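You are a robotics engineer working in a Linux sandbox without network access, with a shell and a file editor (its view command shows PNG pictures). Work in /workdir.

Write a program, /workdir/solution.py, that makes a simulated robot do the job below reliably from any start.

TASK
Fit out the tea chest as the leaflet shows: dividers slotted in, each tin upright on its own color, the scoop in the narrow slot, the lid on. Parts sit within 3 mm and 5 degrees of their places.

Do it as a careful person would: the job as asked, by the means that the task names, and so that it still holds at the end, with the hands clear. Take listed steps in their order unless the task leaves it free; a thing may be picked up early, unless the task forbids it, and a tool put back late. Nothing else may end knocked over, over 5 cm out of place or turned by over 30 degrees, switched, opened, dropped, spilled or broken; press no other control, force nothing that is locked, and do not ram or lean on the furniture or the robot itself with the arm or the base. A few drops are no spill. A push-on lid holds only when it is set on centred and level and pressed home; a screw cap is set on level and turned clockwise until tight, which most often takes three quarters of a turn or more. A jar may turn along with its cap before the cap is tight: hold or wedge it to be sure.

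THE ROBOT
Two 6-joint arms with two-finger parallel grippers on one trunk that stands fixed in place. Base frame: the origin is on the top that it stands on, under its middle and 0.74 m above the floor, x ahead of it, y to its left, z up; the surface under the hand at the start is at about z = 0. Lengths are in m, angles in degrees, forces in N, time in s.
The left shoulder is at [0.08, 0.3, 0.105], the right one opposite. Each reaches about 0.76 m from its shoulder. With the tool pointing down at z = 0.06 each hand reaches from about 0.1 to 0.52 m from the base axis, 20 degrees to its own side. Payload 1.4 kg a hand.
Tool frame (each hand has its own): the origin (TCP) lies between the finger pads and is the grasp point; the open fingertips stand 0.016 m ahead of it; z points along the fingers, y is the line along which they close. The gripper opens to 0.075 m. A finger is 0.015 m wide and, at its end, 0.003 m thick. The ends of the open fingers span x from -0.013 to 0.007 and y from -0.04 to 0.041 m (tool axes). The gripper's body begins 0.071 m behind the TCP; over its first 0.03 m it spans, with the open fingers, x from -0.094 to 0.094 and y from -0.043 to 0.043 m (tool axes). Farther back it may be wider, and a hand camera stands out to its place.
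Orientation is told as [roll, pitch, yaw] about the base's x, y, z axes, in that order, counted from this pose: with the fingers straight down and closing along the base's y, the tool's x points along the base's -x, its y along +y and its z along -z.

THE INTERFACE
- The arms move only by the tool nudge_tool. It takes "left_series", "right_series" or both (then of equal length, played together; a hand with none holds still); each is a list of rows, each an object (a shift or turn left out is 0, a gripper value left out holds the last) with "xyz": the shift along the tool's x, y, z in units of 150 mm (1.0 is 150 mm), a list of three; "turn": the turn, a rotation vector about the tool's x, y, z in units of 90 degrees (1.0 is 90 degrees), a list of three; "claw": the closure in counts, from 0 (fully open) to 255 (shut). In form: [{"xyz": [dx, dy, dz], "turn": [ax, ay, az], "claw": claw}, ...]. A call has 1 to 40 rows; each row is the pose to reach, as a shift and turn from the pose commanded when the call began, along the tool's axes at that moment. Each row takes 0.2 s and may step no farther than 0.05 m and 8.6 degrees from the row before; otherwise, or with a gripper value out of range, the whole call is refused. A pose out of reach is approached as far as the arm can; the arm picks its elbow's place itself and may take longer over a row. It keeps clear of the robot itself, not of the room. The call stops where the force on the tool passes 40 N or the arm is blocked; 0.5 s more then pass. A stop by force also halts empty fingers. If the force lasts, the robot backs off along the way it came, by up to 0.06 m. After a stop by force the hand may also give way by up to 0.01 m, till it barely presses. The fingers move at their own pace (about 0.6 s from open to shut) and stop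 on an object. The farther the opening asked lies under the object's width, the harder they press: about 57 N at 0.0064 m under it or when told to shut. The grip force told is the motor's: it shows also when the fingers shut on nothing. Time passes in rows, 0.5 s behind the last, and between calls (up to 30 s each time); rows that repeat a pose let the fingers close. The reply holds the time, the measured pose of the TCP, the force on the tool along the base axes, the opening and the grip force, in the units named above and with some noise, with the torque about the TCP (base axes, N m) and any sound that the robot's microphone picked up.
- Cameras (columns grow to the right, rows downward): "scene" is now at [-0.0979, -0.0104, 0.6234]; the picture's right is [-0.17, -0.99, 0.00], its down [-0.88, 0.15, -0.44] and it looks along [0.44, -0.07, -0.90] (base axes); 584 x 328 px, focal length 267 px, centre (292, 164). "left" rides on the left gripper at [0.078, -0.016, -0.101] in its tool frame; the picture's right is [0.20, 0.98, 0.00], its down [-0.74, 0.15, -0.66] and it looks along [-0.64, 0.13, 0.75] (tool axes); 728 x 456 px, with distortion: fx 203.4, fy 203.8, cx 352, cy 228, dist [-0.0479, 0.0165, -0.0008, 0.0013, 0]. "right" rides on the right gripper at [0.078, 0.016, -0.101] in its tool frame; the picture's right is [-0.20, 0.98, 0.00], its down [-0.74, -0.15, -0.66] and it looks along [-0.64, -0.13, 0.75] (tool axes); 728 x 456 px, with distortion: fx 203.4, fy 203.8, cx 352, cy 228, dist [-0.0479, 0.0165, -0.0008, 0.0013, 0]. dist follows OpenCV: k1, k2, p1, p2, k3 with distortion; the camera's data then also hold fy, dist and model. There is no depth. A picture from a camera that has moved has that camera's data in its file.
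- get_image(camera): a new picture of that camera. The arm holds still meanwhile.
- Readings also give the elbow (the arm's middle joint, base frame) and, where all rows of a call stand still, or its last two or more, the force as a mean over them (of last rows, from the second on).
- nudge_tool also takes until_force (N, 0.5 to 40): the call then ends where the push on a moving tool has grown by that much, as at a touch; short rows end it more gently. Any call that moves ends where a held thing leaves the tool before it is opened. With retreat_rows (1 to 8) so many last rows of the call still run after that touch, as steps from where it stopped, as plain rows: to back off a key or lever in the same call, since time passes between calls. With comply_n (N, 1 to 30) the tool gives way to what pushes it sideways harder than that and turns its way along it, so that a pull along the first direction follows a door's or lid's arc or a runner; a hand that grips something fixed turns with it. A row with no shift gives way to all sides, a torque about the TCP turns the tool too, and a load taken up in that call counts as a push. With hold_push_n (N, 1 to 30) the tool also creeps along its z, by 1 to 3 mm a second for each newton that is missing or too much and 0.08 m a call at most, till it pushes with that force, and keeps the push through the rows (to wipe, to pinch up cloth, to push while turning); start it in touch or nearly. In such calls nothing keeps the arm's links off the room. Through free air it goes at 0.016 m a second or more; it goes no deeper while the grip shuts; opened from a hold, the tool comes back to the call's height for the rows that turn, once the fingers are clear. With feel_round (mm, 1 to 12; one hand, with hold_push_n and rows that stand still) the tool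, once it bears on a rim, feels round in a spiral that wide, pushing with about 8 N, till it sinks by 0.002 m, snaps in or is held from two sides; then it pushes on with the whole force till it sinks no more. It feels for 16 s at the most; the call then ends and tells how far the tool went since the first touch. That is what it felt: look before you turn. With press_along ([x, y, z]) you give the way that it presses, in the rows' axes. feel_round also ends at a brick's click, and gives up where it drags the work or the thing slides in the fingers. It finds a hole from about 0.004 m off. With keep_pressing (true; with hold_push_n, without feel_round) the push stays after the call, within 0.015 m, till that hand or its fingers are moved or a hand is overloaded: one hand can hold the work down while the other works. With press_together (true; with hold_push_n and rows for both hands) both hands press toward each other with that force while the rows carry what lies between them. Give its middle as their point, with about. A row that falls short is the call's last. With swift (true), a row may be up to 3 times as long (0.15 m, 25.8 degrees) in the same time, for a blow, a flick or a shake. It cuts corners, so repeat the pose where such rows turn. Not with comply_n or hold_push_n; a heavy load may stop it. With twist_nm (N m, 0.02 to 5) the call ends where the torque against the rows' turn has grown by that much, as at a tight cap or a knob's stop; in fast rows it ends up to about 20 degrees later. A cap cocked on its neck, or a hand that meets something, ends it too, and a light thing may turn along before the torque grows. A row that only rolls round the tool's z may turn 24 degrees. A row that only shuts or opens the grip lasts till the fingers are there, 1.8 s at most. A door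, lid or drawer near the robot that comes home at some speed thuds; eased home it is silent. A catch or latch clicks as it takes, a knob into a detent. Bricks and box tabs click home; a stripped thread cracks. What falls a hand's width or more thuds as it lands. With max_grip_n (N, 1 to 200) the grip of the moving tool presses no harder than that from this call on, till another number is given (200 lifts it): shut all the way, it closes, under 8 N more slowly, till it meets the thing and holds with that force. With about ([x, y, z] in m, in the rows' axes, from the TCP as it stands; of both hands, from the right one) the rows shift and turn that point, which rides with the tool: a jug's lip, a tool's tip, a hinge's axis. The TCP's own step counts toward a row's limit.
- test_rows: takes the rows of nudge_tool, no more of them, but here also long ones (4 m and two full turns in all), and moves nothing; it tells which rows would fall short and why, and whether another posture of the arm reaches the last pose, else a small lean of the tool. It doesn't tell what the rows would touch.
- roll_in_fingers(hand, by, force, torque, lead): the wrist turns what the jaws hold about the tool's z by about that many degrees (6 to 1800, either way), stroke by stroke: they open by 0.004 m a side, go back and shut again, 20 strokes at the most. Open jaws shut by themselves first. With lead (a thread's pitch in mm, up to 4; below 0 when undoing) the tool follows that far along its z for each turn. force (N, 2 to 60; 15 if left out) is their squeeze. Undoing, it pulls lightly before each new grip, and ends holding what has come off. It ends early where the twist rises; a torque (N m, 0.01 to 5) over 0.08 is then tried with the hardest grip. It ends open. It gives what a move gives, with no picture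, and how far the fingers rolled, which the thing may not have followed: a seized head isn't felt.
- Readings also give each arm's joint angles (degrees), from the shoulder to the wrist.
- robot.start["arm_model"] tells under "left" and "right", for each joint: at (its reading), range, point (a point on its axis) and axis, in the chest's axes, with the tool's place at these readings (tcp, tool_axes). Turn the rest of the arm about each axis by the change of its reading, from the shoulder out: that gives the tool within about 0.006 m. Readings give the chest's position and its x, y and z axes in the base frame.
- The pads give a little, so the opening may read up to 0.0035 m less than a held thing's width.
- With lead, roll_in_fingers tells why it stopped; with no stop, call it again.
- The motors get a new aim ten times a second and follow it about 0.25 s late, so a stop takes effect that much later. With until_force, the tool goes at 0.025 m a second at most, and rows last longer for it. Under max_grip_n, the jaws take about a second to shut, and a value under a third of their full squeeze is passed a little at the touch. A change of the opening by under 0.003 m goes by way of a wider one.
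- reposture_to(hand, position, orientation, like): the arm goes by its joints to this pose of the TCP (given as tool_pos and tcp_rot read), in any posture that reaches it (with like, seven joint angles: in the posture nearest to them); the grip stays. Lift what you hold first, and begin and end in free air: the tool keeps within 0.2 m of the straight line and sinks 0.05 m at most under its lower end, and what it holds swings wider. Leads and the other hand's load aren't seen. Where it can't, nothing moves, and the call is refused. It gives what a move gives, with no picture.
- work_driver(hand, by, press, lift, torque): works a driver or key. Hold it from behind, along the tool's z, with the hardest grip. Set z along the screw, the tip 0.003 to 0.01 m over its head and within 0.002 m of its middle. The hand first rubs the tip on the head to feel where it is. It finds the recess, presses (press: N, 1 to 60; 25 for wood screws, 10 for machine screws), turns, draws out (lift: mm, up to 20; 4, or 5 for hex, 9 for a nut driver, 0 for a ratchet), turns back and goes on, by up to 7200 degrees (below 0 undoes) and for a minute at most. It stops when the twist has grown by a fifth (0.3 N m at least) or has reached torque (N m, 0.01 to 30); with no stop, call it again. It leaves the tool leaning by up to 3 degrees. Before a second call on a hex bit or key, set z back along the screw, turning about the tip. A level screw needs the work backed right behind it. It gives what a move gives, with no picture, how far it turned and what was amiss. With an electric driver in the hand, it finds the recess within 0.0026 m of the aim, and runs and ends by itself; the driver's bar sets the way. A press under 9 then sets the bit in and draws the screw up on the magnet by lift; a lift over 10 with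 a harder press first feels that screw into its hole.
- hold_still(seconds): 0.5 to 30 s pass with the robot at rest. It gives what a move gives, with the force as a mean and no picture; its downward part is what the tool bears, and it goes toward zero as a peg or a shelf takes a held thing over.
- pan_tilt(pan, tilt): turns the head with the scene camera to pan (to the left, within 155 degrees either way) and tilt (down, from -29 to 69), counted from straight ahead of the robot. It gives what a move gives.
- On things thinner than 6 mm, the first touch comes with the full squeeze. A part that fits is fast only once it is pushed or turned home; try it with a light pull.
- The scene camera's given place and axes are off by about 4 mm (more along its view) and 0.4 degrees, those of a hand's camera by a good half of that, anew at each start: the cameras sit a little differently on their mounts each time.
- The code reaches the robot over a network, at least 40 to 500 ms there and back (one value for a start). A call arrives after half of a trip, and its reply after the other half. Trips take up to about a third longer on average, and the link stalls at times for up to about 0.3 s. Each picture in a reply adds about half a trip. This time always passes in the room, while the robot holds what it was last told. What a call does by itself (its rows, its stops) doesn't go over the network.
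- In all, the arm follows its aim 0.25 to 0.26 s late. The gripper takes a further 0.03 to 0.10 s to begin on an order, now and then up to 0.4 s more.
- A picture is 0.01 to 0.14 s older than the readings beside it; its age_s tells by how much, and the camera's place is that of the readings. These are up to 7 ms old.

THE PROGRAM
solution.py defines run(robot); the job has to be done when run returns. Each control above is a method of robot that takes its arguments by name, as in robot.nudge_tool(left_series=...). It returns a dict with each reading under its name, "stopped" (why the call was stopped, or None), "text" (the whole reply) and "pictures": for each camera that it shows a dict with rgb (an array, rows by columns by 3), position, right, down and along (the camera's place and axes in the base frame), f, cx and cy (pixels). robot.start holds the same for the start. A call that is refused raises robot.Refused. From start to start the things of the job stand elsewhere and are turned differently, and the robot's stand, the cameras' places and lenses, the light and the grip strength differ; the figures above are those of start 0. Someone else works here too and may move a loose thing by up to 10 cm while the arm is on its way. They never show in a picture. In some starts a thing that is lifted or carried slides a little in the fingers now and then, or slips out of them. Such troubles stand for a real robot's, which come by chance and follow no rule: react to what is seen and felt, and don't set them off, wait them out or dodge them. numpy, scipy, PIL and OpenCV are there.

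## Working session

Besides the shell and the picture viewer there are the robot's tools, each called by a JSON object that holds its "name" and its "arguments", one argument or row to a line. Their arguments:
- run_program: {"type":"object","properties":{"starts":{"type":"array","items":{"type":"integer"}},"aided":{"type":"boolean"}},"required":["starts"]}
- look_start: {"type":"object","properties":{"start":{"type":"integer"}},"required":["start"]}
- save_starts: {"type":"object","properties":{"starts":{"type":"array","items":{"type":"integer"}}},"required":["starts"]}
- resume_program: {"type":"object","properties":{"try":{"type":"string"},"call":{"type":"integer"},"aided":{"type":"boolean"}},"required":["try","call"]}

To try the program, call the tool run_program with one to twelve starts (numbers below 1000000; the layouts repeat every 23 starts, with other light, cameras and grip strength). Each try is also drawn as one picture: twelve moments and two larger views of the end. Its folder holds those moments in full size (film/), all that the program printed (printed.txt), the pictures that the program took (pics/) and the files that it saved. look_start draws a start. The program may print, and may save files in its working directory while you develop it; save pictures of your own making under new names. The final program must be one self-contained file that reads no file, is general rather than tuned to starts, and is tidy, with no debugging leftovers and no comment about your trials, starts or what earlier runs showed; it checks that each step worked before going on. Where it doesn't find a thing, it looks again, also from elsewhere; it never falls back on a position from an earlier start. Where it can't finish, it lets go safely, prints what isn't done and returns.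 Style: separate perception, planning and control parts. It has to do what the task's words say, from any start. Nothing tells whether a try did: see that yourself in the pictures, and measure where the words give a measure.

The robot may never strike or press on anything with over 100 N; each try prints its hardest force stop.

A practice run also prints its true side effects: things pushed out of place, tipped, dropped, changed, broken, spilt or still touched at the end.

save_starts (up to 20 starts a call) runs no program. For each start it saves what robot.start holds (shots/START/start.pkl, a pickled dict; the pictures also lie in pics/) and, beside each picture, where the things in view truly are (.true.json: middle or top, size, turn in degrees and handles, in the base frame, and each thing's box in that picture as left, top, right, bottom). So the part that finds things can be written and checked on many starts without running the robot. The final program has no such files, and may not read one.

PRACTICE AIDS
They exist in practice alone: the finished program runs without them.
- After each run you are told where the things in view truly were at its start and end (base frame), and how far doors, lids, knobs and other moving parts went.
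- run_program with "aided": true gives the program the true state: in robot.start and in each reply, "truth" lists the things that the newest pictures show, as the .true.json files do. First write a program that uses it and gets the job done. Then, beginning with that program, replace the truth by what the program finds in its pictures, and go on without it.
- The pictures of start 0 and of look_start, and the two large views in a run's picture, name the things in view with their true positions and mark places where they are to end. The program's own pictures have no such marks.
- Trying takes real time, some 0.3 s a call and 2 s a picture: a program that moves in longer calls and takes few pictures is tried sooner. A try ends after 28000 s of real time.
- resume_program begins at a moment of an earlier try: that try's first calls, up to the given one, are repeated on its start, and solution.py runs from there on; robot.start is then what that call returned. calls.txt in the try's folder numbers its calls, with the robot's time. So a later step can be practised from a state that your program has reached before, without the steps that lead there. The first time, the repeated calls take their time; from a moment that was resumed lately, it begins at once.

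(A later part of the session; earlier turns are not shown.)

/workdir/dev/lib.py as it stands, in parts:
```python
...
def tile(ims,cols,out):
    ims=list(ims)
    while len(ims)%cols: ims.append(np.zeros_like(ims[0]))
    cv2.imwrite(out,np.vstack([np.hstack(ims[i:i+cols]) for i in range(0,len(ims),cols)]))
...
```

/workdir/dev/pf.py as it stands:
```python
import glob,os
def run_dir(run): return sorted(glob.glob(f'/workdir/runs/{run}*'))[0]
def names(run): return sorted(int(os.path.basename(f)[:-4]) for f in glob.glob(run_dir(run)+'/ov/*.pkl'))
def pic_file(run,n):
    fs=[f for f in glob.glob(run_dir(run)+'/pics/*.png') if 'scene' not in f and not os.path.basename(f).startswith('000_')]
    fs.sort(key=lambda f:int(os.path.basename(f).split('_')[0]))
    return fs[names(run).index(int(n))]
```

```bash
cd /workdir; cat src/5_job.py
```

```text
# ======================================================================================
# The job
# ======================================================================================

CARRY_HEIGHT = 0.085      # of a part's foot, when it comes over the chest
FITTINGS = {Divider: DividerFitting, Tin: Fitting, Scoop: ScoopFitting, Lid: LidFitting}
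LOOKOUTS = np.radians([[swing, shoulder, 80 - shoulder, 85, 0, 0]
                       for shoulder in (-10, 22) for swing in (70, 25, -20, -62)])


class Job:
    def __init__(self, robot):
        self.workplace = Workplace()
        self.chest = self.workplace.chest
        self.arms = {side: Arm(robot, side) for side in (1, -1)}
        self.eyes = Eyes(robot, self.arms, self.workplace)
        self.planner = Planner(self.workplace, {side: arm.linkage for side, arm in self.arms.items()},
                               self.eyes.is_bare)

    # ---- getting about

    def travel(self, arm, joints, opening=None):
        self.park(self.arms[-arm.side])
        self.go(arm, joints, opening)

    def go(self, arm, joints, opening=None):
        arm.regain_aim()
        linkage, start, end = arm.linkage, arm.joints, joints
        lead, tail = [], []
        if start[0] * arm.side > 100 * DEG:
            start = linkage.aloft(end[0])
            lead = paced(linkage, [arm.joints, start], 0.012)
        if end[0] * arm.side > 100 * DEG:
            end = linkage.aloft(start[0])
            tail = paced(linkage, [end, joints], 0.012)
        path = self.planner.path(arm.side, start, end, max(arm.width, opening or 0), arm.load, arm.part)
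        arm.follow([*lead, *path, *tail], opening)

    def park(self, arm):
        if np.abs(arm.joints - arm.linkage.parked).max() > 8 * DEG:
            self.go(arm, arm.linkage.parked)

    # ---- finding things

    def views(self):
        """Sets of pictures of the table: first the scene camera's, then one after another from the hands."""
        for arm in self.arms.values():
            self.park(arm)
        yield [self.eyes.scene_view(pan) for pan in (0, 25, -25)]
        for postures in (LOOKOUTS[:4], LOOKOUTS[4:]):
            for arm in self.arms.values():
                for joints in postures * [arm.side, 1, 1, 1, 1, 1]:
                    if arm.part is None and self.planner.is_clear(arm.side, joints, arm.width):
                        self.travel(arm, joints)
                        view = self.eyes.hand_view(arm)
                        self.eyes.block_robot(view, arm)
                        yield [view]

    def find(self, things):
        """Looks for things from place after place, till it is sure of them all."""
        best = {thing: (0.7 * thing.sure, None) for thing in things}
        for number, views in enumerate(self.views()):
            if self.eyes.overview is None:
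                self.eyes.find_leaflets(views[0])
            for thing in things:
                if thing.pose is None:
                    best[thing] = max(best[thing], *(self.eyes.best_sighting(view, thing) for view in views),
                                      key=lambda sighting: sighting[0])
                    if best[thing][0] > thing.sure:
                        thing.move_to(best[thing][1])
            if number == 0:
                self.eyes.keep_overview(views[0])
            print("  find", views[0].name, {t.name[:3]: round(best[t][0], 2) for t in things if t.pose is None or not number})  #DBG
            if all(thing.pose is not None for thing in things):
                break
        for thing in things:
            thing.move_to(best[thing][1])
        self.workplace.left_end = max([self.workplace.left_end] + [thing.pose[1, 3] for thing in things
                                                                   if thing.pose is not None])
        if self.chest in things and self.chest.pose is not None:
            for arm in self.arms.values():
                arm.calibration.expect_chest(self.chest.pose, 0.012)

    def require(self, thing):
        if thing.pose is None:
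            self.find([thing])
        if thing.pose is None:
            raise Setback(f"the {thing.name} can't be found")

    # ---- handling

    def look_at(self, arm, part, reaches=WIDELY):
        return self.eyes.locate_part(arm, self.eyes.hand_view(arm), part, reaches)[0]

    def approach(self, arm, part, tool):
        """Comes over a part with open fingers, and measures it and its neighbours."""
        self.travel(arm, arm.linkage.posture(shifted(tool, part.rise * Z)), self.planner.opening(part))
        view = self.eyes.hand_view(arm)
        try:
            self.eyes.locate_part(arm, view, part)
        except Lost:
            if isinstance(part, Tin) and part not in self.chest.contents and self.eyes.has_fallen(arm, view, part):
                raise Setback(f"the {part.name} has fallen over") from None
            raise
        self.eyes.check_neighbours(view, self.workplace.holder(part))

    def pick(self, arm, part, grip):
        holder, opening, goal = self.workplace.holder(part), self.planner.opening(part), part.pose @ grip
        part.width = part.width_at(grip)
        for _ in range(3):
            arm.close_in(shifted(goal, 0.025 * Z))
            goal = self.look_at(arm, part) @ grip
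            if stray(finger_points(opening)[:16], arm.tool, goal) < 0.15 * (opening - part.width) + 0.0005:
                break
        arm.glide(goal)
        arm.set_fingers(0)
        if not part.width - 0.004 < arm.width < part.width + 0.003:
            raise Setback(f"the fingers missed the {part.name}")
        try:
            seen = self.look_at(arm, part, NEARBY)
            arm.held = inverse(arm.tool) @ seen
        except Lost:
            arm.held = inverse(grip)
        arm.part = part
        d = arm.held @ grip  #DBG
        print("  width", arm.width, "held vs plan", (d[:3, 3] * 1000).round(1), np.degrees(turn_of(d)).round(1), np.degrees(arm.joints).round())  #DBG
        try:
            arm.glide(shifted(arm.tool, part.rise * Z))
        finally:
            if not arm.is_empty:      # else it has sunk back to where it stood
                holder.contents.pop(part, None)
                part.offset = upright()

    def let_go(self, arm, opening, rise):
        arm.part = None
        arm.set_fingers(opening)
        arm.glide(shifted(arm.tool, rise * Z))

    def set_down(self, arm, part, tool):
        spot = stood_up(tool @ arm.held, 0)
        self.travel(arm, arm.linkage.posture(shifted(tool, part.rise * Z)))
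        self.eyes.locate_held(arm, self.eyes.hand_view(arm))
        arm.close_in(shifted(spot @ inverse(arm.held), 0.02 * Z))
        arm.glide(shifted(spot @ inverse(arm.held), -0.003 * Z), stride=0.005, until_force=20)
        part.pose, part.measured, part.relay_cost = spot, spot, 2 * part.relay_cost
        self.let_go(arm, part.opening, part.rise)

    def viewpoint(self, arm, tool):
        """A posture near a pose over the chest, from which the camera sees the tins past the lid."""
        options = []
        for offset in np.vstack([circle(radius, 0, 12) for radius in (0.11, 0.14, 0.18)]):
            joints = arm.linkage.raised(arm.linkage.posture(shifted(tool, offset)), 0)
            if self.planner.is_clear(arm.side, joints, arm.width, arm.load, arm.part):
                share = self.eyes.in_sight(arm, arm.linkage.tool(joints), self.chest)
                options.append((min(share, 0.6) - 2 * np.linalg.norm(offset), joints))
        print("  viewpoints", sorted(round(o[0], 2) for o in options)[-3:], len(options))  #DBG
        if not options:
            raise BadGrip("there is no room to look at the chest")
        return max(options, key=lambda option: option[0])[1]

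    def check_chest(self, arm, above):
        """Looks past the lid whether the chest still stands where the empty hand measured it."""
        tops = self.chest.landmarks.edges[:, :3]
        if arm.survey is None or arm.part.tries > 1 or stray(tops, arm.surveyed_chest, self.chest.pose) > 0.014:
            raise BadGrip("the chest has to be measured anew")
        self.travel(arm, self.viewpoint(arm, arm.linkage.tool(above)))
        fit = self.eyes.by_landmarks(self.eyes.hand_view(arm), self.chest, self.chest.pose)
        print("  check", round(fit.support, 2), fit.points, round(stray(tops, fit.pose, self.chest.pose), 4))  #DBG
        if fit.support < 0.55 or stray(tops, fit.pose, self.chest.pose) > 0.02:
            raise BadGrip("the chest has moved")

    def seat(self, arm, part):
        """Sets a part into the chest, unless the chest turns out to have moved too far for that."""
        tool = self.planner.seat_options(arm.side, part, inverse(arm.held)[None])[0].tool
        seat, joints = inverse(self.chest.pose) @ tool @ arm.held, arm.linkage.posture(tool)
        above = arm.linkage.raised(joints, CARRY_HEIGHT - seat[2, 3])
        print("  seat", np.degrees(joints).round())  #DBG
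        if isinstance(part, Lid):
            self.check_chest(arm, above)
        self.travel(arm, above)
        fitting = FITTINGS[type(part)](arm, self.eyes, self.chest, seat)
        fitting.look()
        distance, angle = gap_between(fitting.goal(0), tool)
        if distance > 0.02 or angle > 10 * DEG:
            return False
        fitting.insert()
        self.chest.contents[part], part.tries = seat, part.tries + 1
        self.chest.move_to(self.chest.pose)
        self.let_go(arm, self.planner.opening(part), 0.05)
        if isinstance(part, Lid):
            self.go(arm, arm.calibration.joints(arm.survey[0]))
        view = self.eyes.hand_view(arm)
        _, chest = self.eyes.locate_part(arm, view, part)
        if not isinstance(part, Lid):
            self.eyes.check_tins(view, chest)
        print("  PLACED", (part.offset[:3, 3] * 1000).round(2), np.degrees(turn_of(part.offset)).round(2))  #DBG
        return self.sits_well(part)

    def sits_well(self, part):
        return part in self.chest.contents and part.is_home()

    def survey(self, arm, lid, grip):
        """Lets the empty hand measure the chest from where it will set the lid on."""
        cost, tool = self.planner.seat_options(arm.side, lid, grip[None])[0]
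        self.arms[-arm.side].survey = arm.survey = None
        if np.isfinite(cost):
            self.travel(arm, arm.linkage.raised(arm.linkage.posture(tool), lid.rise), lid.opening)
            self.eyes.survey(arm, self.eyes.hand_view(arm))

    def fetch(self, part):
        """Takes a part, unless it has moved too far for the plan.  Tells whether it turns out to
        sit in its place already."""
        self.require(self.workplace.holder(part))
        leg = self.planner.next_leg(part)
        arm, before, grip = self.arms[leg.side], part.pose, inverse(part.pose) @ leg.start
        if isinstance(part, Lid):
            self.survey(arm, part, grip)
        self.approach(arm, part, leg.start)
        print("  RECHECK", (part.offset[:3, 3] * 1000).round(2), np.degrees(turn_of(part.offset)).round(2)) if part in self.chest.contents else None  #DBG
        if self.sits_well(part):
            return True
        distance, angle = gap_between(before, part.pose)
        cost = self.planner.table_options(arm.side, part, part.pose, grip[None], (0,))[0].cost
        if distance < 0.025 and angle < 15 * DEG and np.isfinite(cost):
            self.pick(arm, part, grip)
        return False

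    def advance(self, part):
        """Takes the next step with a part, and tells whether it then sits in its place."""
        self.require(self.chest)
        part = part.fallen or part
        arm = next((arm for arm in self.arms.values() if arm.part is part), None)
        if arm is None:
            return self.fetch(part)
        leg = self.planner.next_leg(part, arm.side, arm.held)
        if leg.end is not None:
            self.set_down(arm, part, leg.end)
        elif isinstance(part, FallenTin):
            arm.part, arm.held, part.tin.fallen = part.tin, arm.held @ LYING, None
        else:
            return self.seat(arm, part)
        return False

    # ---- setbacks

    def forget(self, thing):
        """Gives up a thing's place.  For a part in the chest or the rest, theirs is doubted first."""
        place = thing.pose
        if isinstance(thing, FallenTin):
            thing = thing.tin
            thing.fallen = None
        holder = self.workplace.holder(thing)
        thing.refuted.append(place)
        if len(thing.refuted) < 3:
            holder.move_to(None)
        else:
            holder.contents.pop(thing, None)
            thing.move_to(None)

    def recover(self, unload):
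        """Brings the hands up to a safe height, and if asked sets down what they hold."""
        for arm in self.arms.values():
            if arm.part is not None and arm.is_empty:
                part, arm.part = arm.part, None
                if self.workplace.holder(part) is part:
                    part.pose = part.measured = stood_up(arm.tool @ arm.held, 0)
            if arm.tool[2, 3] < 0.12:
                if arm.part is None:
                    arm.set_fingers(min(arm.width + RELEASE, arm.OPEN))
                arm.rise(0.125 - arm.tool[2, 3])
            if unload and arm.part is not None:
                self.set_down(arm, arm.part, self.planner.resting_place(arm.side, arm.part, arm.held))

    def fit_in(self, part):
        setback = None
        for _ in range(20):
            try:
                if setback is not None:
                    self.recover(isinstance(setback, BadGrip))
                setback = None
                if self.advance(part):
                    return
            except Setback as error:
                setback = error
                print("  SETBACK", error)  #DBG
                if isinstance(error, Lost):
                    self.forget(error.thing)
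        raise setback or Setback(f"the {part.name} doesn't sit in its place")

    def withdraw(self):
        """Sets down whatever the hands hold, and takes them clear of the table."""
        for _ in range(3):
            try:
                self.recover(True)
                for arm in self.arms.values():
                    self.park(arm)
                return
            except Setback as error:
                print(f"While withdrawing, {error}.")

    def to_do(self):
        return [part for part in self.workplace.parts if not self.sits_well(part)]

    def run(self):
        workplace = self.workplace
        try:
            self.find([self.chest, workplace.lid, workplace.rest, *workplace.tins, workplace.scoop])
            for _ in range(3 * len(workplace.parts)):
                if self.to_do():
                    print("==", self.to_do()[0].name)  #DBG
                    self.fit_in(self.to_do()[0])
        except Setback as error:
            print(f"Stopped, as {error}.")
        self.withdraw()
        if self.to_do():
            print(f"Not in place: {', '.join(part.name for part in self.to_do())}.")


def run(robot):
    Job(robot).run()
```

```bash
cd /workdir/dev; cat lib.py debug.py exp_drop.py ov.py sm.sh; cat harness.py | head -80
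```

```text
"""dev: load the src parts as one module namespace"""
import glob, sys, types, pickle, json
sys.path.insert(0,'/workdir/dev')
def source(): return ''.join(l for f in sorted(glob.glob('/workdir/src/*.py')) for l in open(f) if '#DBG' not in l)
_ns={}
for _f in sorted(glob.glob('/workdir/src/*.py')): exec(compile(open(_f).read(),_f,'exec'),globals())
from harness import load
from pf import pic_file, names, run_dir
np.set_printoptions(precision=3,suppress=True,linewidth=200)
def read_pose(r,h): return pose(Rotation.from_euler('xyz',r[h+'_tcp_rot'],degrees=True).as_matrix()@TOOL_DOWN,r[h+'_tool_pos'])
def true_pose(t): return upright(t['centre'][0],t['centre'][1],t['foot_top_z'][0],t['yaw']*DEG)
def run_views(d):
    L=load(d); fs=[f for f in sorted(glob.glob(d+'/pics/*.png'),key=lambda f:int(f.split('/')[-1].split('_')[0])) if not f.split('/')[-1].startswith('000_')]
    out=[]; last=None; i=0
    for n,name,kw,r in L:
        if name=='note': continue
        if 'left_tool_pos' in r: last=r
        if name=='get_image':
            c=kw['camera']; p=dict(r['pictures'][c]); p['rgb']=cv2.imread(fs[i])[:,:,::-1].copy(); v=View(p); v.name=fs[i].split('/')[-1][:-4]; v.cam=c; v.state=last; v.truth=r.get('truth'); v.pic=p; v.n=n
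            if c!='scene': v.tool=read_pose(last,c); v.block_hand(v.tool,last[c+'_width'])
            out.append(v); i+=1
    return out
def overlay(v,items,scale=2,crop=None,blocked=None,gamma=1.0):
    im=(255*(v.pic['rgb'][:,:,::-1]/255.)**gamma).astype(np.uint8); im=cv2.resize(im,None,fx=scale,fy=scale,interpolation=cv2.INTER_CUBIC)
    b=v.blocked if blocked is None else blocked
    cs,_=cv2.findContours(cv2.resize(b,im.shape[1::-1],interpolation=cv2.INTER_NEAREST),cv2.RETR_LIST,cv2.CHAIN_APPROX_SIMPLE); cv2.drawContours(im,cs,-1,(255,128,0),1)
    allp=[]
    for shape,T in items:
        e=shape.edges[~hidden_by(shape.solids,shape.edges[:,:3],carry(inverse(T),v.pose[:3,3]))]; e=np.vstack([e,lump_outlines(v,shape,T)]); e=e[v.shows(carry(T,e[:,:3]),b)]
        if not len(e): continue
        f,n,c=match_edges(v,e,T,1.5); u=v.pixels(carry(T,e[:,:3])); r=((u-f)*n).sum(1); allp.append(u)
        for p,x,k in zip(u,r,c):
            x0,y0=((p+0.5)*scale-0.5).round().astype(int); cv2.circle(im,(int(x0),int(y0)),1+(scale>3),(0,255,0) if abs(x)<0.7 and k>0.03 else (0,0,255),-1)
    if crop and allp:
        u=np.vstack(allp); c=(u.min(0)+u.max(0))/2; x0=int(np.clip(c[0]-crop[0]/2,0,v.size[0]-crop[0])*scale); y0=int(np.clip(c[1]-crop[1]/2,0,v.size[1]-crop[1])*scale); im=im[y0:y0+int(crop[1]*scale),x0:x0+int(crop[0]*scale)]
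    elif crop: im=im[:int(crop[1]*scale),:int(crop[0]*scale)]
    im=im[::-1,::-1].copy() if v.cam!='scene' else im.copy()
    cv2.putText(im,v.name,(4,14),0,0.5,(0,255,255)); return im
def tile(ims,cols,out):
    ims=list(ims)
    while len(ims)%cols: ims.append(np.zeros_like(ims[0]))
    cv2.imwrite(out,np.vstack([np.hstack(ims[i:i+cols]) for i in range(0,len(ims),cols)]))
def shot(i,c):
    s=pickle.load(open(f'/workdir/shots/{i}/start.pkl','rb')); v=View(s['pictures'][c]); v.pic=s['pictures'][c]; v.cam=c; v.name=f'{i}{c}'; v.state=s
    v.truth=json.load(open(f'/workdir/shots/{i}/pics/000_{c}.true.json'))['things']
    if c!='scene': v.tool=read_pose(s,c)
    return v
def multi(v,shape,guess,spread,n=12,seed=0,**kw):
    rng=np.random.default_rng(seed); best=None
    for k in range(n):
        f=fit_shape(v,shape,guess,spread,start=rng.normal(size=6)*np.array(spread)*0.6*(k>0),**kw)
        if best is None or f.points>best.points: best=f
    return best
def all_things(i):
    out=[]
    for c in ('scene','left','right'):
        for t in json.load(open(f'/workdir/shots/{i}/pics/000_{c}.true.json'))['things']:
            if not any(u['name']==t['name'] and u['centre']==t['centre'] for u in out): out.append(t)
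    return out
def fill_truth(w,things):
    names={'tea chest':w.chest,'tea scoop':w.scoop,'tea chest lid':w.lid}
    for t in w.tins: names[t.name.replace(' tin',' tea tin')]=t
    for t in things:
        if t['name'] in names: names[t['name']].move_to(true_pose(t))
        if t['name']=='long divider': w.rest.move_to(true_pose(t)@inverse(upright(0,REST_PITCH,REST_TOP)))
        if t['name']=='leaflet' and abs(t['centre'][1])<0.4 and not w.leaflets: w.leaflets=[Leaflet()]; w.leaflets[0].pose=upright(t['centre'][0]-0.0965,t['centre'][1])

def replay(run,n):
    """eyes, arm, view as they were when hand picture n was taken"""
    d=run_dir(run)
    eyes,side,p=pickle.load(open(f'{d}/ov/{n:03d}.pkl','rb')); arm=eyes.arms[side]
    p['rgb']=cv2.imread(pic_file(run,n))[:,:,::-1].copy()
    for a,b in zip(eyes.workplace.parts,Workplace().parts):
        for k,x in b.__dict__.items():
            if k not in('pose','contents','measured','refuted'): setattr(a,k,x)
    for a in eyes.arms.values():
        c=a.calibration
        for L in (c.nominal,c.linkage):
            for k,x in Linkage(a.side).__dict__.items(): L.__dict__.setdefault(k,x)
        if len(c.state)==9:
            k=[0,1,2,3,4,5,12,13,14]; st=np.zeros(15); st[k]=c.state; D=Calibration(a.side).doubt; D[np.ix_(k,k)]=c.doubt; c.state,c.doubt=st,D
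    w=eyes.workplace
    for a in (w.chest,w.rest,*w.parts): a.__dict__.setdefault('measured',None)
    v=View(p); v.pic=p; v.cam=arm.name; v.name=f'{run}:{n}'; v.items=[]; v.pose=arm.tool@eyes.mounts[side]; v.block_hand(arm.tool,arm.width)
    return eyes,arm,v
"""dev wrapper: runs the src program with logging and overlays"""
import lib, time, traceback, os, pickle
from lib import *
from harness import Spy
def go(robot, main=None):
    out0=sys.stdout; sys.stdout=open("trace.txt","w",buffering=1)
    spy=Spy(robot); os.makedirs('ov',exist_ok=True); t0=time.time()
    pic0=Eyes.picture
    def picture(self,camera):
        p=self.robot.get_image(camera=camera)['pictures'][camera]; v=View(p); v.pic=p; v.cam=camera; v.name=f'{spy._n:03d}'; v.items=[]; return v
    Eyes.picture=picture
    last={}
    hv0=Eyes.hand_view
    def hand_view(self,arm):
        v=hv0(self,arm); rs=[o.robot for o in (self,*self.arms.values())]
        for o in (self,*self.arms.values()): o.robot=None
        ov,self.overview=self.overview,None
        pickle.dump((self,arm.side,{k:x for k,x in v.pic.items() if k!='rgb'}),open(f'ov/{v.name}.pkl','wb'))
        self.overview=ov
        for o in (self,*self.arms.values()): o.robot=spy
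        return v
    Eyes.hand_view=hand_view
    def flush():
        v=last.pop('v',None)
        if v is not None and v.items:
            cv2.imwrite(f'ov/{v.name}.jpg',overlay(v,v.items,2,blocked=v.blocked),[1,88])
    def add(v,shape,T):
        if last.get('v') is not v: flush()
        last['v']=v; v.items.append((shape,T))
    m0=Eyes.measure
    def measure(self,view,thing,reach):
        f=m0(self,view,thing,reach); add(view,thing.shape,f.pose@np.eye(4)); view.items[-1]=(thing.shape,inverse(view.pose)@f.pose)
        d=inverse(thing.pose)@f.pose
        print(f'    [{view.name}] {thing.name} r{reach} sup {f.support:.2f} n {f.points} d',(d[:3,3]*1000).round(1),np.degrees(turn_of(d)).round(1)); return f
    Eyes.measure=measure
    w0=Eyes.locate_within
    def locate_within(self,view,*a):
        if last.get('v') is not view: flush()
        last['v']=view; return w0(self,view,*a)
    Eyes.locate_within=locate_within
    h0=Eyes.locate_held
    def locate_held(self,arm,view,*a,**k):
        try: return h0(self,arm,view,*a,**k)
        finally: add(view,arm.part.shape,inverse(view.pose)@arm.tool@arm.held)
    Eyes.locate_held=locate_held
    ov0=overlay
    def flush():
        v=last.pop('v',None)
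        if v is not None and v.items:
            cv2.imwrite(f'ov/{v.name}.jpg',ov0(v,[(s,v.pose@T) for s,T in v.items],2),[1,88])
    try: (main or lib.run)(spy)
    except Exception: traceback.print_exc(file=sys.stdout)
    flush(); print("real time",round(time.time()-t0)); sys.stdout=out0

def resumed(robot,run,n):
    """the job as it was when hand picture n was taken"""
    eyes,arm,v=replay(run,n)
    job=Job.__new__(Job); job.eyes=eyes; job.workplace=eyes.workplace; job.chest=eyes.workplace.chest; job.arms=eyes.arms
    for o in (eyes,*eyes.arms.values()): o.robot=robot
    job.planner=Planner(job.workplace,{s:a.linkage for s,a in eyes.arms.items()},lambda p: eyes.overview is None or eyes.is_bare(p))
    robot.start={'pictures':{arm.name:v.pic for arm in eyes.arms.values()}}
    return job,arm
"""practice only: opens the fingers in mid-carry, to try the recovery"""
from lib import *
import lib
def inject(job,spy,kinds,seed,times=1):
    rng=np.random.default_rng(seed); done={}; state={'carry':False}
    plain=spy.nudge_tool
    def nudge_tool(**kw):
        a=next(a for a in job.arms.values() if a.name+'_series' in kw); rows=kw[a.name+'_series']
        if isinstance(a.part,kinds) and done.get(a.part.name,0)<times and len(rows)>12 and state['carry']:
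            done[a.part.name]=done.get(a.part.name,0)+1
            k=int(rng.integers(3,max(4,min(12,len(rows)-9)))); n=len(rows); rows=[dict(r) for r in rows[:k+4]]
            rows[k]['claw']=int(255*(1-(a.part.width+0.008)/0.075)); rows[k+3]['claw']=255
            r=plain(**{a.name+'_series':rows}); r['stopped']='injected drop'
            print('  INJECT',a.part.name,'row',k,'of',n,r[a.name+'_tool_pos']); return r
        return plain(**kw)
    spy.nudge_tool=nudge_tool
    f0=Arm.follow
    def follow(self,*a,**k):
        state['carry']=True
        try: return f0(self,*a,**k)
        finally: state['carry']=False
    Arm.follow=follow
def seed_of(robot): return int(abs(robot.start['left_tool_pos'][0]*1e6+robot.start['right_joint angles'][3]*10))
def tins(robot):
    job=Job(robot); w=job.workplace
    inject(job,robot,(Tin,),seed_of(robot))
    job.find([job.chest,w.lid,w.rest,*w.tins,w.scoop])
    for t in w.tins:
        print('==',t.name)
        try: job.fit_in(t)
        except Setback as e: print('Stopped',e); job.withdraw()
    job.withdraw()
def whole(robot):
    """the whole job, with one tin dropped and the first survey for the lid made wrong"""
    job=Job(robot); w=job.workplace; rng=np.random.default_rng(seed_of(robot))
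    victim=w.tins[int(rng.integers(6))]
    class Kind(type):
        def __instancecheck__(c,x): return x is victim
    inject(job,robot,Kind('K',(),{}),seed_of(robot))
    a=rng.uniform(0,2*np.pi); bias=(0.008*np.cos(a),0.008*np.sin(a),rng.normal()*2)
    s0=Eyes.survey; done=[]
    def survey(self,arm,view):
        s0(self,arm,view)
        if not done: done.append(1); arm.survey=arm.survey[0],arm.survey[1]@upright(*bias[:2],0,bias[2]*DEG); print('  INJECT bias',np.round(bias,3))
    Eyes.survey=survey
    job.run()
import sys,glob,cv2,numpy as np
d=sys.argv[1]; names=sys.argv[2].split(','); cols=int(sys.argv[3]) if len(sys.argv)>3 else 2; sc=float(sys.argv[4]) if len(sys.argv)>4 else .6
crop=[int(x) for x in sys.argv[5].split(',')] if len(sys.argv)>5 else None
ims=[]
for n in names:
    im=cv2.imread(glob.glob(f'/workdir/runs/{d}*/ov/{int(n):03d}.jpg')[0])
    if crop: im=im[crop[1]:crop[3],crop[0]:crop[2]].copy(); cv2.putText(im,n,(4,20),0,.7,(0,255,255),2)
    ims.append(cv2.resize(im,None,fx=sc,fy=sc,interpolation=cv2.INTER_AREA))
while len(ims)%cols: ims.append(ims[0]*0)
cv2.imwrite('/workdir/view/a.png',np.vstack([np.hstack(ims[i:i+cols]) for i in range(0,len(ims),cols)]))
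#!/bin/bash
# summary of runs: sm.sh 037
for d in /workdir/runs/$1*; do echo "--- $(basename $d)"; awk '/^==/{p=$2" "$3} /INJECT|SETBACK|Stopped|Trace|Error|!!|While|blind|touch|path merit/{print "   ",p,":",substr($0,1,110)} /PLACED/{s=$0; gsub(/[\[\]]/," ",s); split(s,a," "); o=o sprintf(" %.1f",sqrt(a[2]^2+a[3]^2))} /relay/{r++} /real time/{t=$3} END{print "   placed:",o,"| relays",r,"| real",t}' $d/trace.txt | uniq -c | head -${2:-14}; done
import pickle, time, numpy as np
class Spy:
    """Wraps the robot and records every call."""
    def __init__(s,robot):
        s._r=robot; s.start=robot.start; s.Refused=robot.Refused
        s._f=open('log.pkl','wb'); s._n=0; s._dump('start',{},robot.start)
    def _dump(s,name,kw,r):
        r=dict(r); r['pictures']={c:{k:v for k,v in p.items() if k!='rgb'} for c,p in r.get('pictures',{}).items()}
        pickle.dump((s._n,name,kw,r),s._f); s._f.flush()
    def note(s,tag,data):
        pickle.dump((s._n,'note',tag,data),s._f); s._f.flush()
    def __getattr__(s,name):
        f=getattr(s._r,name)
        def g(**kw):
            s._n+=1
            if s._n>640: raise RuntimeError('dev cap')
            r=f(**kw); s._dump(name,kw,r)
            for l in r.get('text','').split('\n'):
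                if any(w in l.lower() for w in ('sound','heard','stopped','reach','left the')): print(f'  !! {s._n}',l[:200])
            return r
        return g
def load(d):
    out=[]
    with open(d+'/log.pkl','rb') as f:
        while True:
            try: out.append(pickle.load(f))
            except EOFError: return out
```

```bash
cd /workdir/runs; for s in 214 207; do echo == $s; grep -n "DROP\|SETBACK\|== \|find\|plan" 049_start$s/trace.txt | cut -c1-170 | sed -n 1,70p; done
```

```text
== 214
1:  find 006 {'che': np.float64(1.51), 'lid': np.float64(1.65), 'div': np.float64(1.39), 'blu': np.float64(1.25), 'gre': np.float64(1.41), 'red': np.float64(1.5), 'bla': 
2:== long divider
3:  plan long divider 1  0.16
11:  width 0.004 held vs plan [-0.3  0.3 -0.6] [ 0.1  0.1 -0.2] [-74.  37.  75.  63.   3.  26.]
12:  plan long divider 1  0.07
58:== first short divider
59:  plan first short divider 1  1.42
66:  width 0.0041 held vs plan [-0.5  0.2  0.6] [-0.2 -0.1 -0.2] [-79.  37.  75.  63.   3.  21.]
67:  plan first short divider 1  0.14
92:== second short divider
93:  plan second short divider 1  1.43
100:  width 0.004 held vs plan [-0.1  0.3 -0.7] [-0.2 -0.4 -0.2] [-83.  35.  78.  62.   2.  16.]
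101:  plan second short divider 1  0.09
126:== blue tin
127:  plan blue tin 1  1.45
131:  width 0.0454 held vs plan [-0.9  0.2 -0.3] [0.  0.1 0. ] [-43.  35.  74.  70.  -1. 107.]
132:  plan blue tin 1  1.05
155:== green tin
156:  plan green tin 1  0.89
160:  width 0.0455 held vs plan [-0.8  0.2  0.5] [ 0.1 -0.3 -0.2] [20. 24. 90. 66. -0.  6.]
161:  plan green tin 1  0.68
181:== red tin
182:  plan red tin 1  0.99
186:  width 0.0455 held vs plan [-0.7  0.4 -0.2] [0.1 0.3 0.2] [-24.  32.  79.  69.  -1.  51.]
187:  plan red tin 1  1.07
208:== black tin
209:  plan black tin 1  0.91
213:  width 0.0454 held vs plan [ 0.2  0.3 -1.1] [ 0.1 -0.1 -0.2] [ 16.   6. 114.  61.   0.   1.]
214:  plan black tin 1  1.59
217:  SETBACK the left arm was stopped: injected drop
218:  plan black tin 1  7.18
221:  plan black tin 1  5.69
225:  width 0.0455 held vs plan [-1.   0.4 -0.8] [ 0.2 -0.1  0.1] [-40.  15. 101.  65.  -0.  42.]
226:  plan black tin 1  1.3
248:== purple tin
249:  plan purple tin 1  1.61
253:  width 0.0454 held vs plan [ 0.5  0.5 -1.3] [ 0.9 -0.2 -0.1] [  30.   31.   80.   69.    0. -104.]
254:  plan purple tin 1  1.89
279:== yellow tin
280:  plan yellow tin 1  0.95
284:  width 0.0454 held vs plan [ 0.2  0.4 -1.3] [ 0.3 -0.4 -0. ] [-1. 23. 92. 66. -0. -1.]
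285:  plan yellow tin 1  1.73
312:== scoop
313:  plan scoop 1  3.83
320:  width 0.013 held vs plan [-0.8  0.7 -0.5] [-0.  -0.2 -0.5] [ 40. -11. 139.  52.   0. -51.]
321:  plan scoop 1  4.92
347:== lid
348:  plan lid -1  3.46
355:  width 0.0229 held vs plan [-1.6  0.  -0.1] [-0.1 -0.1 -0. ] [ 21.  11. 107.  39.  -3.  -8.]
356:  plan lid -1  2.44
358:  SETBACK the chest has to be measured anew
360:  plan lid -1  3.45
366:  plan lid -1  3.46
371:  width 0.0229 held vs plan [-1.2 -0.1 -0.6] [-0.3 -0.3 -0.1] [ 1. 25. 86. 45.  0. -0.]
372:  plan lid -1  2.37
== 207
1:  find 006 {'che': np.float64(1.64), 'lid': np.float64(1.75), 'div': np.float64(1.75), 'blu': np.float64(1.33), 'gre': np.float64(1.29), 'red': np.float64(1.51), 'bla':
2:== long divider
3:  plan long divider -1  0.12
11:  width 0.004 held vs plan [-1.5 -0.4  0.1] [1.2 0.6 0.2] [-42.  -3. 127.  57.   1.  46.]
12:  plan long divider -1  0.2
37:== first short divider
38:  plan first short divider -1  1.4
46:  width 0.004 held vs plan [ 0.3 -0.1  0.4] [ 0.3 -0.1  0.2] [-50. -11. 134.  52.   4.  39.]
47:  plan first short divider -1  0.02
72:== second short divider
73:  plan second short divider -1  1.77
80:  width 0.004 held vs plan [-0.2 -0.1  0.4] [ 0.3 -0.4  0.1] [-61. -10. 134.  56.   1.  28.]
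81:  plan second short divider -1  0.53
109:== blue tin
110:  plan blue tin 1  1.26
114:  width 0.0456 held vs plan [-1.2  0.1 -1.2] [-0.3 -0.3  0.1] [-27.   2. 117.  50.   1.   3.]
115:  plan blue tin 1  2.24
147:== green tin
148:  plan green tin -1  1.22
153:  width 0.0452 held vs plan [-1.6 -0.3  1. ] [-0.1  0.3 -0.1] [80. 25. 88. 66. -1. 95.]
154:  plan green tin -1  0.39
175:== red tin
176:  plan red tin -1  1.48
180:  width 0.0456 held vs plan [ 0.6 -0.2  1. ] [-0.2  0.2 -0.3] [47. 33. 76. 65. -0.  3.]
181:  plan red tin -1  0.81
202:== black tin
203:  plan black tin -1  1.65
207:  width 0.0456 held vs plan [-0.7 -0.4 -0.7] [-0.5  0.1 -0.3] [ 25.  30.  82.  68.  -1. 100.]
208:  plan black tin -1  1.17
211:  SETBACK the right arm was stopped: injected drop
212:  plan black tin -1  0.94
218:  SETBACK the black tin has fallen over
219:  plan fallen black tin -1 relay 11.19
223:  width 0.0452 held vs plan [-0.1 -0.3 -0.4] [-0.2  0.5  0.2] [37. 35. 79. 64.  0.  8.]
224:  plan fallen black tin -1 relay 11.12
226:  plan fallen black tin 1  8.56
230:  SETBACK the fallen black tin isn't where it was
231:  find 200 {'bla': np.float64(1.26)}
232:  find 206 {'bla': np.float64(1.26)}
233:  find 208 {'bla': np.float64(1.26)}
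234:  find 210 {'bla': np.float64(1.26)}
235:  find 212 {'bla': np.float64(1.26)}
236:  find 214 {'bla': np.float64(1.26)}
237:  find 216 {'bla': np.float64(1.26)}
238:  find 218 {'bla': np.float64(1.26)}
239:  find 220 {'bla': np.float64(1.26)}
240:  plan black tin 1  2.37
246:  SETBACK the black tin isn't where it was
247:  find 227 {'bla': np.float64(1.21)}
248:  find 233 {'bla': np.float64(1.21)}
249:  find 235 {'bla': np.float64(1.21)}
250:  find 237 {'bla': np.float64(1.21)}
251:  find 239 {'bla': np.float64(1.21)}
252:  find 241 {'bla': np.float64(1.21)}
253:  find 243 {'bla': np.float64(1.21)}
254:  find 245 {'bla': np.float64(1.21)}
255:  find 247 {'bla': np.float64(1.21)}
256:  plan black tin -1  inf
257:  SETBACK no arm can bring the black tin to its place
258:  plan black tin -1  inf
259:  SETBACK no arm can bring the black tin to its place
260:  plan black tin -1  inf
261:  SETBACK no arm can bring the black tin to its place
262:  plan black tin -1  inf
263:  SETBACK no arm can bring the black tin to its place
264:  plan black tin -1  inf
265:  SETBACK no arm can bring the black tin to its place
266:  plan black tin -1  inf
267:  SETBACK no arm can bring the black tin to its place
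268:  plan black tin -1  inf
```

```bash
cd /workdir/runs; sed -n 214,226p 049_start214/trace.txt | cut -c1-170; for s in 208 212 213; do echo == $s; grep -n -A14 "INJECT [a-z]* tin" 049_start$s/trace.txt | cut -c1-150; done
```

```text
  plan black tin 1  1.59
  seat [-46.  16. 100.  64.  -0. -32.]
  INJECT black tin row 8 of 22 [0.3049, 0.1161, 0.1637]
  SETBACK the left arm was stopped: injected drop
  plan black tin 1  7.18
    [178] black tin r0 sup 0.20 n 12 d [-1.3 -1.6 -0.2] [-0.   0.4 -0. ]
    [178] black tin r0.04 sup 0.88 n 62 d [ 8.6 -9.5  7.3] [-1.   1.7 -0. ]
  plan black tin 1  5.69
    [180] black tin r0 sup 0.91 n 59 d [ 2.  -0.2  6.4] [ 1.3 -1.2 -0. ]
    [182] black tin r0 sup 0.84 n 56 d [1.  1.2 6.7] [ 1.  -0.7 -0. ]
    [185] black tin r0 sup 0.98 n 40 d [-0.6  0.2  6.5] [ 1.  -0.1  0. ]
  width 0.0455 held vs plan [-1.   0.4 -0.8] [ 0.2 -0.1  0.1] [-40.  15. 101.  65.  -0.  42.]
  plan black tin 1  1.3
== 208
201:  INJECT black tin row 7 of 19 [0.3272, 0.1845, 0.1881]
202-  SETBACK the left arm was stopped: injected drop
203-  plan black tin 1  7.87
204-    [169] black tin r0 sup 0.00 n 0 d [0. 0. 0.] [0. 0. 0.]
205-    [169] black tin r0.04 sup 0.00 n 0 d [0. 0. 0.] [0. 0. 0.]
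206-    [169] black tin r0.13 sup 0.00 n 0 d [0. 0. 0.] [0. 0. 0.]
207-    [169] fallen black tin r0.04 sup 0.00 n 0 d [0. 0. 0.] [0. 0. 0.]
208-    [169] fallen black tin r0.13 sup 0.00 n 0 d [0. 0. 0.] [0. 0. 0.]
209-  SETBACK the black tin isn't where it was
210-  find 175 {'bla': np.float64(1.3)}
211-  plan black tin -1  inf
212-  SETBACK no arm can bring the black tin to its place
213-  plan black tin -1  inf
214-  SETBACK no arm can bring the black tin to its place
215-  plan black tin -1  inf
== 212
251:  INJECT purple tin row 8 of 20 [0.2766, 0.0242, 0.1862]
252-  SETBACK the left arm was stopped: injected drop
253-  plan purple tin -1  7.56
254-    [202] purple tin r0 sup 0.13 n 3 d [-0.9  0.5 -0.7] [-0.1 -0.1  0. ]
255-    [202] purple tin r0.04 sup 0.24 n 4 d [-2.4  4.5 -9.2] [-0.4 -0.4 -0. ]
256-    [202] purple tin r0.13 sup 0.24 n 4 d [-2.4  4.5 -9.2] [-0.4 -0.4 -0. ]
257-    [202] fallen purple tin r0.04 sup 0.75 n 15 d [ 6.7  8.3 -0.2] [-0.1 -1.4  0.6]
258-  SETBACK the purple tin isn't where it was
259-  find 208 {'pur': np.float64(0.9)}
260-  find 214 {'pur': np.float64(0.9)}
261-  find 216 {'pur': np.float64(0.9)}
262-  find 218 {'pur': np.float64(0.9)}
263-  find 220 {'pur': np.float64(0.9)}
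264-  find 222 {'pur': np.float64(0.9)}
265-  find 224 {'pur': np.float64(0.9)}
== 213
217:  INJECT black tin row 6 of 18 [0.292, -0.2008, 0.1738]
218-  SETBACK the right arm was stopped: injected drop
219-  plan black tin -1  3.09
220-    [186] black tin r0 sup 0.22 n 20 d [-1.5 -1.3 -0. ] [ 1.6  1.  -0. ]
221-    [186] black tin r0.04 sup 0.29 n 27 d [-8.4 -6.  -9.1] [-0.2 -1.7  0. ]
222-    [186] black tin r0.13 sup 0.29 n 27 d [-8.4 -6.  -9.1] [-0.2 -1.7  0. ]
223-    [186] fallen black tin r0.04 sup 0.32 n 36 d [-15.9  -5.7 -10. ] [ 0.4  1.2 -6.1]
224-    [186] fallen black tin r0.13 sup 0.32 n 36 d [-15.9  -5.7 -10. ] [ 0.4  1.2 -6.1]
225-  SETBACK the black tin isn't where it was
226-  find 192 {'bla': np.float64(1.24)}
227-  find 198 {'bla': np.float64(1.24)}
228-  find 200 {'bla': np.float64(1.24)}
229-  find 202 {'bla': np.float64(1.24)}
230-  find 204 {'bla': np.float64(1.24)}
231-  find 206 {'bla': np.float64(1.24)}
```

```bash
cd /workdir/dev; cat > /tmp/v.py <<'E'
from lib import *
ims=[]
for run,n in (('049_start214',178),('049_start208',169),('049_start212',202),('049_start213',186)):
    im=cv2.imread(pic_file(run,n))[::-1,::-1].copy(); cv2.putText(im,f'{run} {n}',(4,20),0,.7,(0,255,255),2); ims.append(im)
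tile(ims,2,'/workdir/view/a.png')
E
PYTHONPATH=. python3 /tmp/v.py
```

```text
Traceback (most recent call last):
  File "/tmp/v.py", line 1, in <module>
    from lib import *
  File "/workdir/dev/lib.py", line 6, in <module>
    for _f in sorted(glob.glob('/workdir/src/*.py')): exec(compile(open(_f).read(),_f,'exec'),globals())
                                                      ~~~~^^^^^^^^^^^^^^^^^^^^^^^^^^^^^^^^^^^^^^^^^^^^^^
  File "/workdir/src/0_head.py", line 10, in <module>
    import cv2
ModuleNotFoundError: No module named 'cv2'
```

```bash
cd /workdir/dev; PYTHONPATH=.:$PYTHONPATH python3 /tmp/v.py
```

```text
(no output)
```

View /workdir/view/a.png

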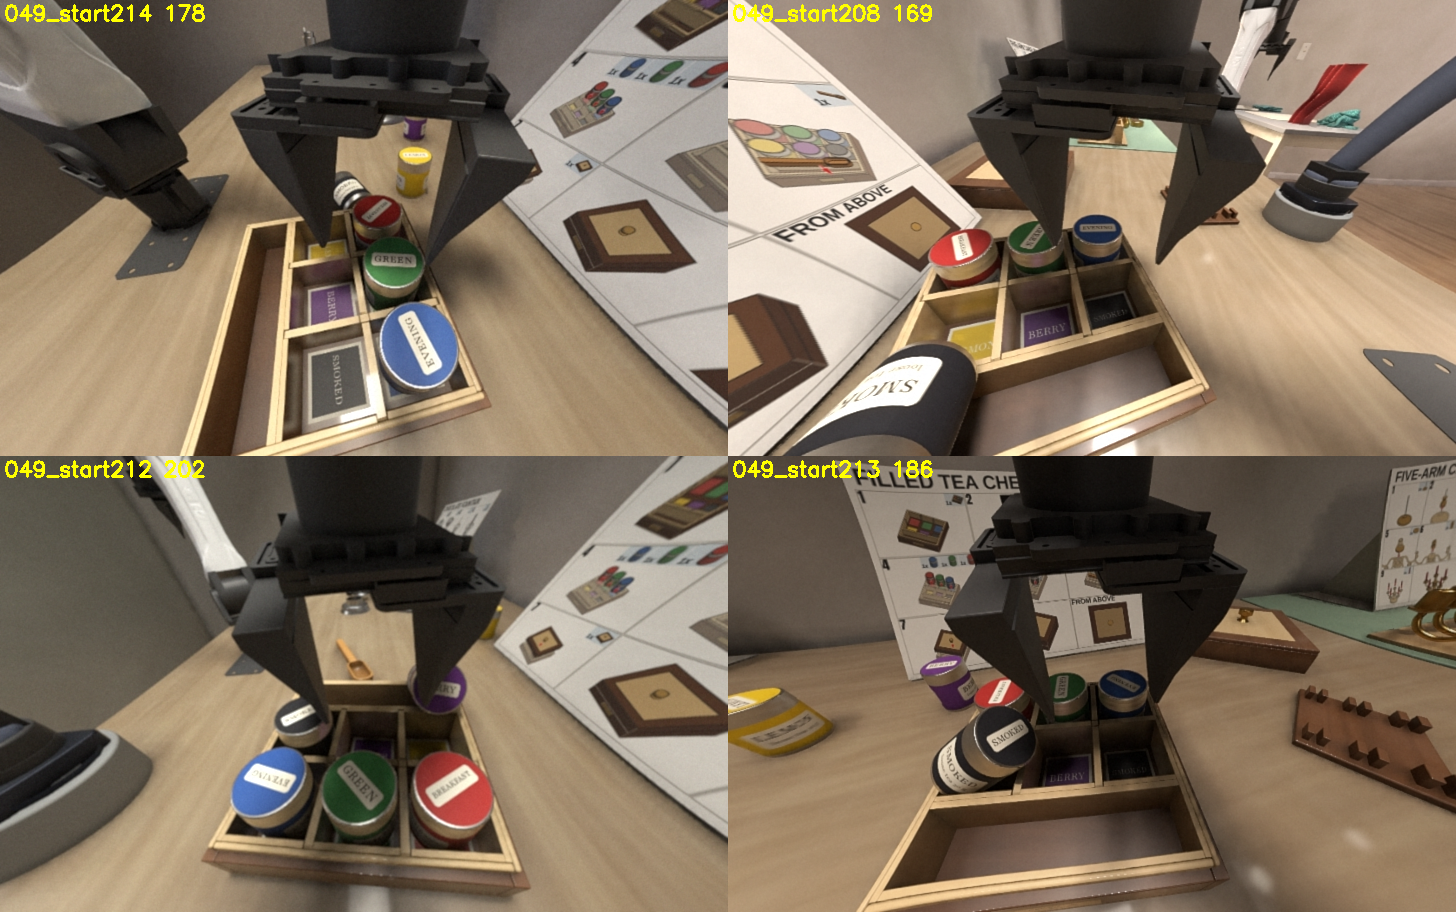

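```bash
cd /workdir/dev; cat t71.py; PYTHONPATH=.:$PYTHONPATH python3 t71.py 2>&1 | tail -30
```

```text
from lib import *
import os,re
tot=0
for d in sorted(glob.glob('/workdir/runs/0[2-4]*')):
    if not os.path.exists(d+'/trace.txt') or not os.path.exists(d+'/log.pkl'): continue
    tr=open(d+'/trace.txt').read().split('\n'); tot+=sum('width' in l for l in tr)
    hits=[i for i,l in enumerate(tr) if 'SETBACK' in l and ('left the tool' in l or 'slipped out' in l)]
    if not hits: continue
    try: L=load(d)
    except Exception as e: continue
    for i in hits:
        part=[l for l in tr[:i] if l.startswith('==')][-1:]; k=sum('width' in l for l in tr[:i])
        m=re.search(r'!! (\d+)',tr[i-1]); z=''
        if m:
            e=[x for x in L if x[0]==int(m.group(1)) and x[1]!='note'][0]; h='left' if 'left_series' in e[2] else 'right'
            z=(len(e[2][h+'_series']),re.search(r'row \d+',tr[i-1]).group(0),e[3][h+'_tool_pos'],e[3]['time_s'])
        print(d[-12:],part,'pick',k,z,'| prev:',tr[i-2][:24] if m else tr[i-1][:24])
print(tot)
s/020_start9 [] pick 3  | prev:   width 0.0226 held vs p
/037_start76 ['== lid'] pick 18 (8, 'row 8', [0.4267, -0.2988, 0.1048], 1197.5) | prev:   width 0.0228 held vs p
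/038_start81 ['== red tin'] pick 6 (8, 'row 8', [0.399, 0.3906, 0.1058], 337.2) | prev:   width 0.0454 held vs p
/038_start81 ['== red tin'] pick 7 (8, 'row 8', [0.4024, 0.392, 0.1032], 355.1) | prev:   width 0.0454 held vs p
/038_start88 ['== yellow tin'] pick 10 (25, 'row 15', [0.3694, 0.0772, 0.1747], 642.4) | prev:   !! 270 heard: thud
044_start190 ['== black tin'] pick 8 (18, 'row 7', [0.2925, -0.0622, 0.1564], 394.6) | prev:   seat [ 17.  -3. 119.  
044_start193 ['== green tin'] pick 6 (8, 'row 8', [0.3721, 0.4251, 0.106], 463.5) | prev:   width 0.0454 held vs p
046_start185 ['== green tin'] pick 3 (20, 'row 7', [0.4922, 0.3315, 0.1412], 185.7) | prev:   path merit [13, 5, 5, 
046_start185 ['== purple tin'] pick 7 (8, 'row 8', [0.2224, 0.4272, 0.1035], 1572.8) | prev:   width 0.0454 held vs p
047_start197 ['== blue tin'] pick 4 (25, 'row 9', [0.2216, -0.022, 0.1678], 316.9) | prev:   seat [  5.  16.  99.  
047_start202 ['== yellow tin'] pick 9  | prev:   width 0.0454 held vs p
047_start206 ['== yellow tin'] pick 11 (18, 'row 8', [0.2888, -0.1856, 0.1507], 541.5) | prev:   seat [ -2.   2. 115.  
049_start209 ['== purple tin'] pick 11 (35, 'row 14', [0.3013, -0.0822, 0.1752], 578.9) | prev:   !! 249 heard: thud
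1031
```

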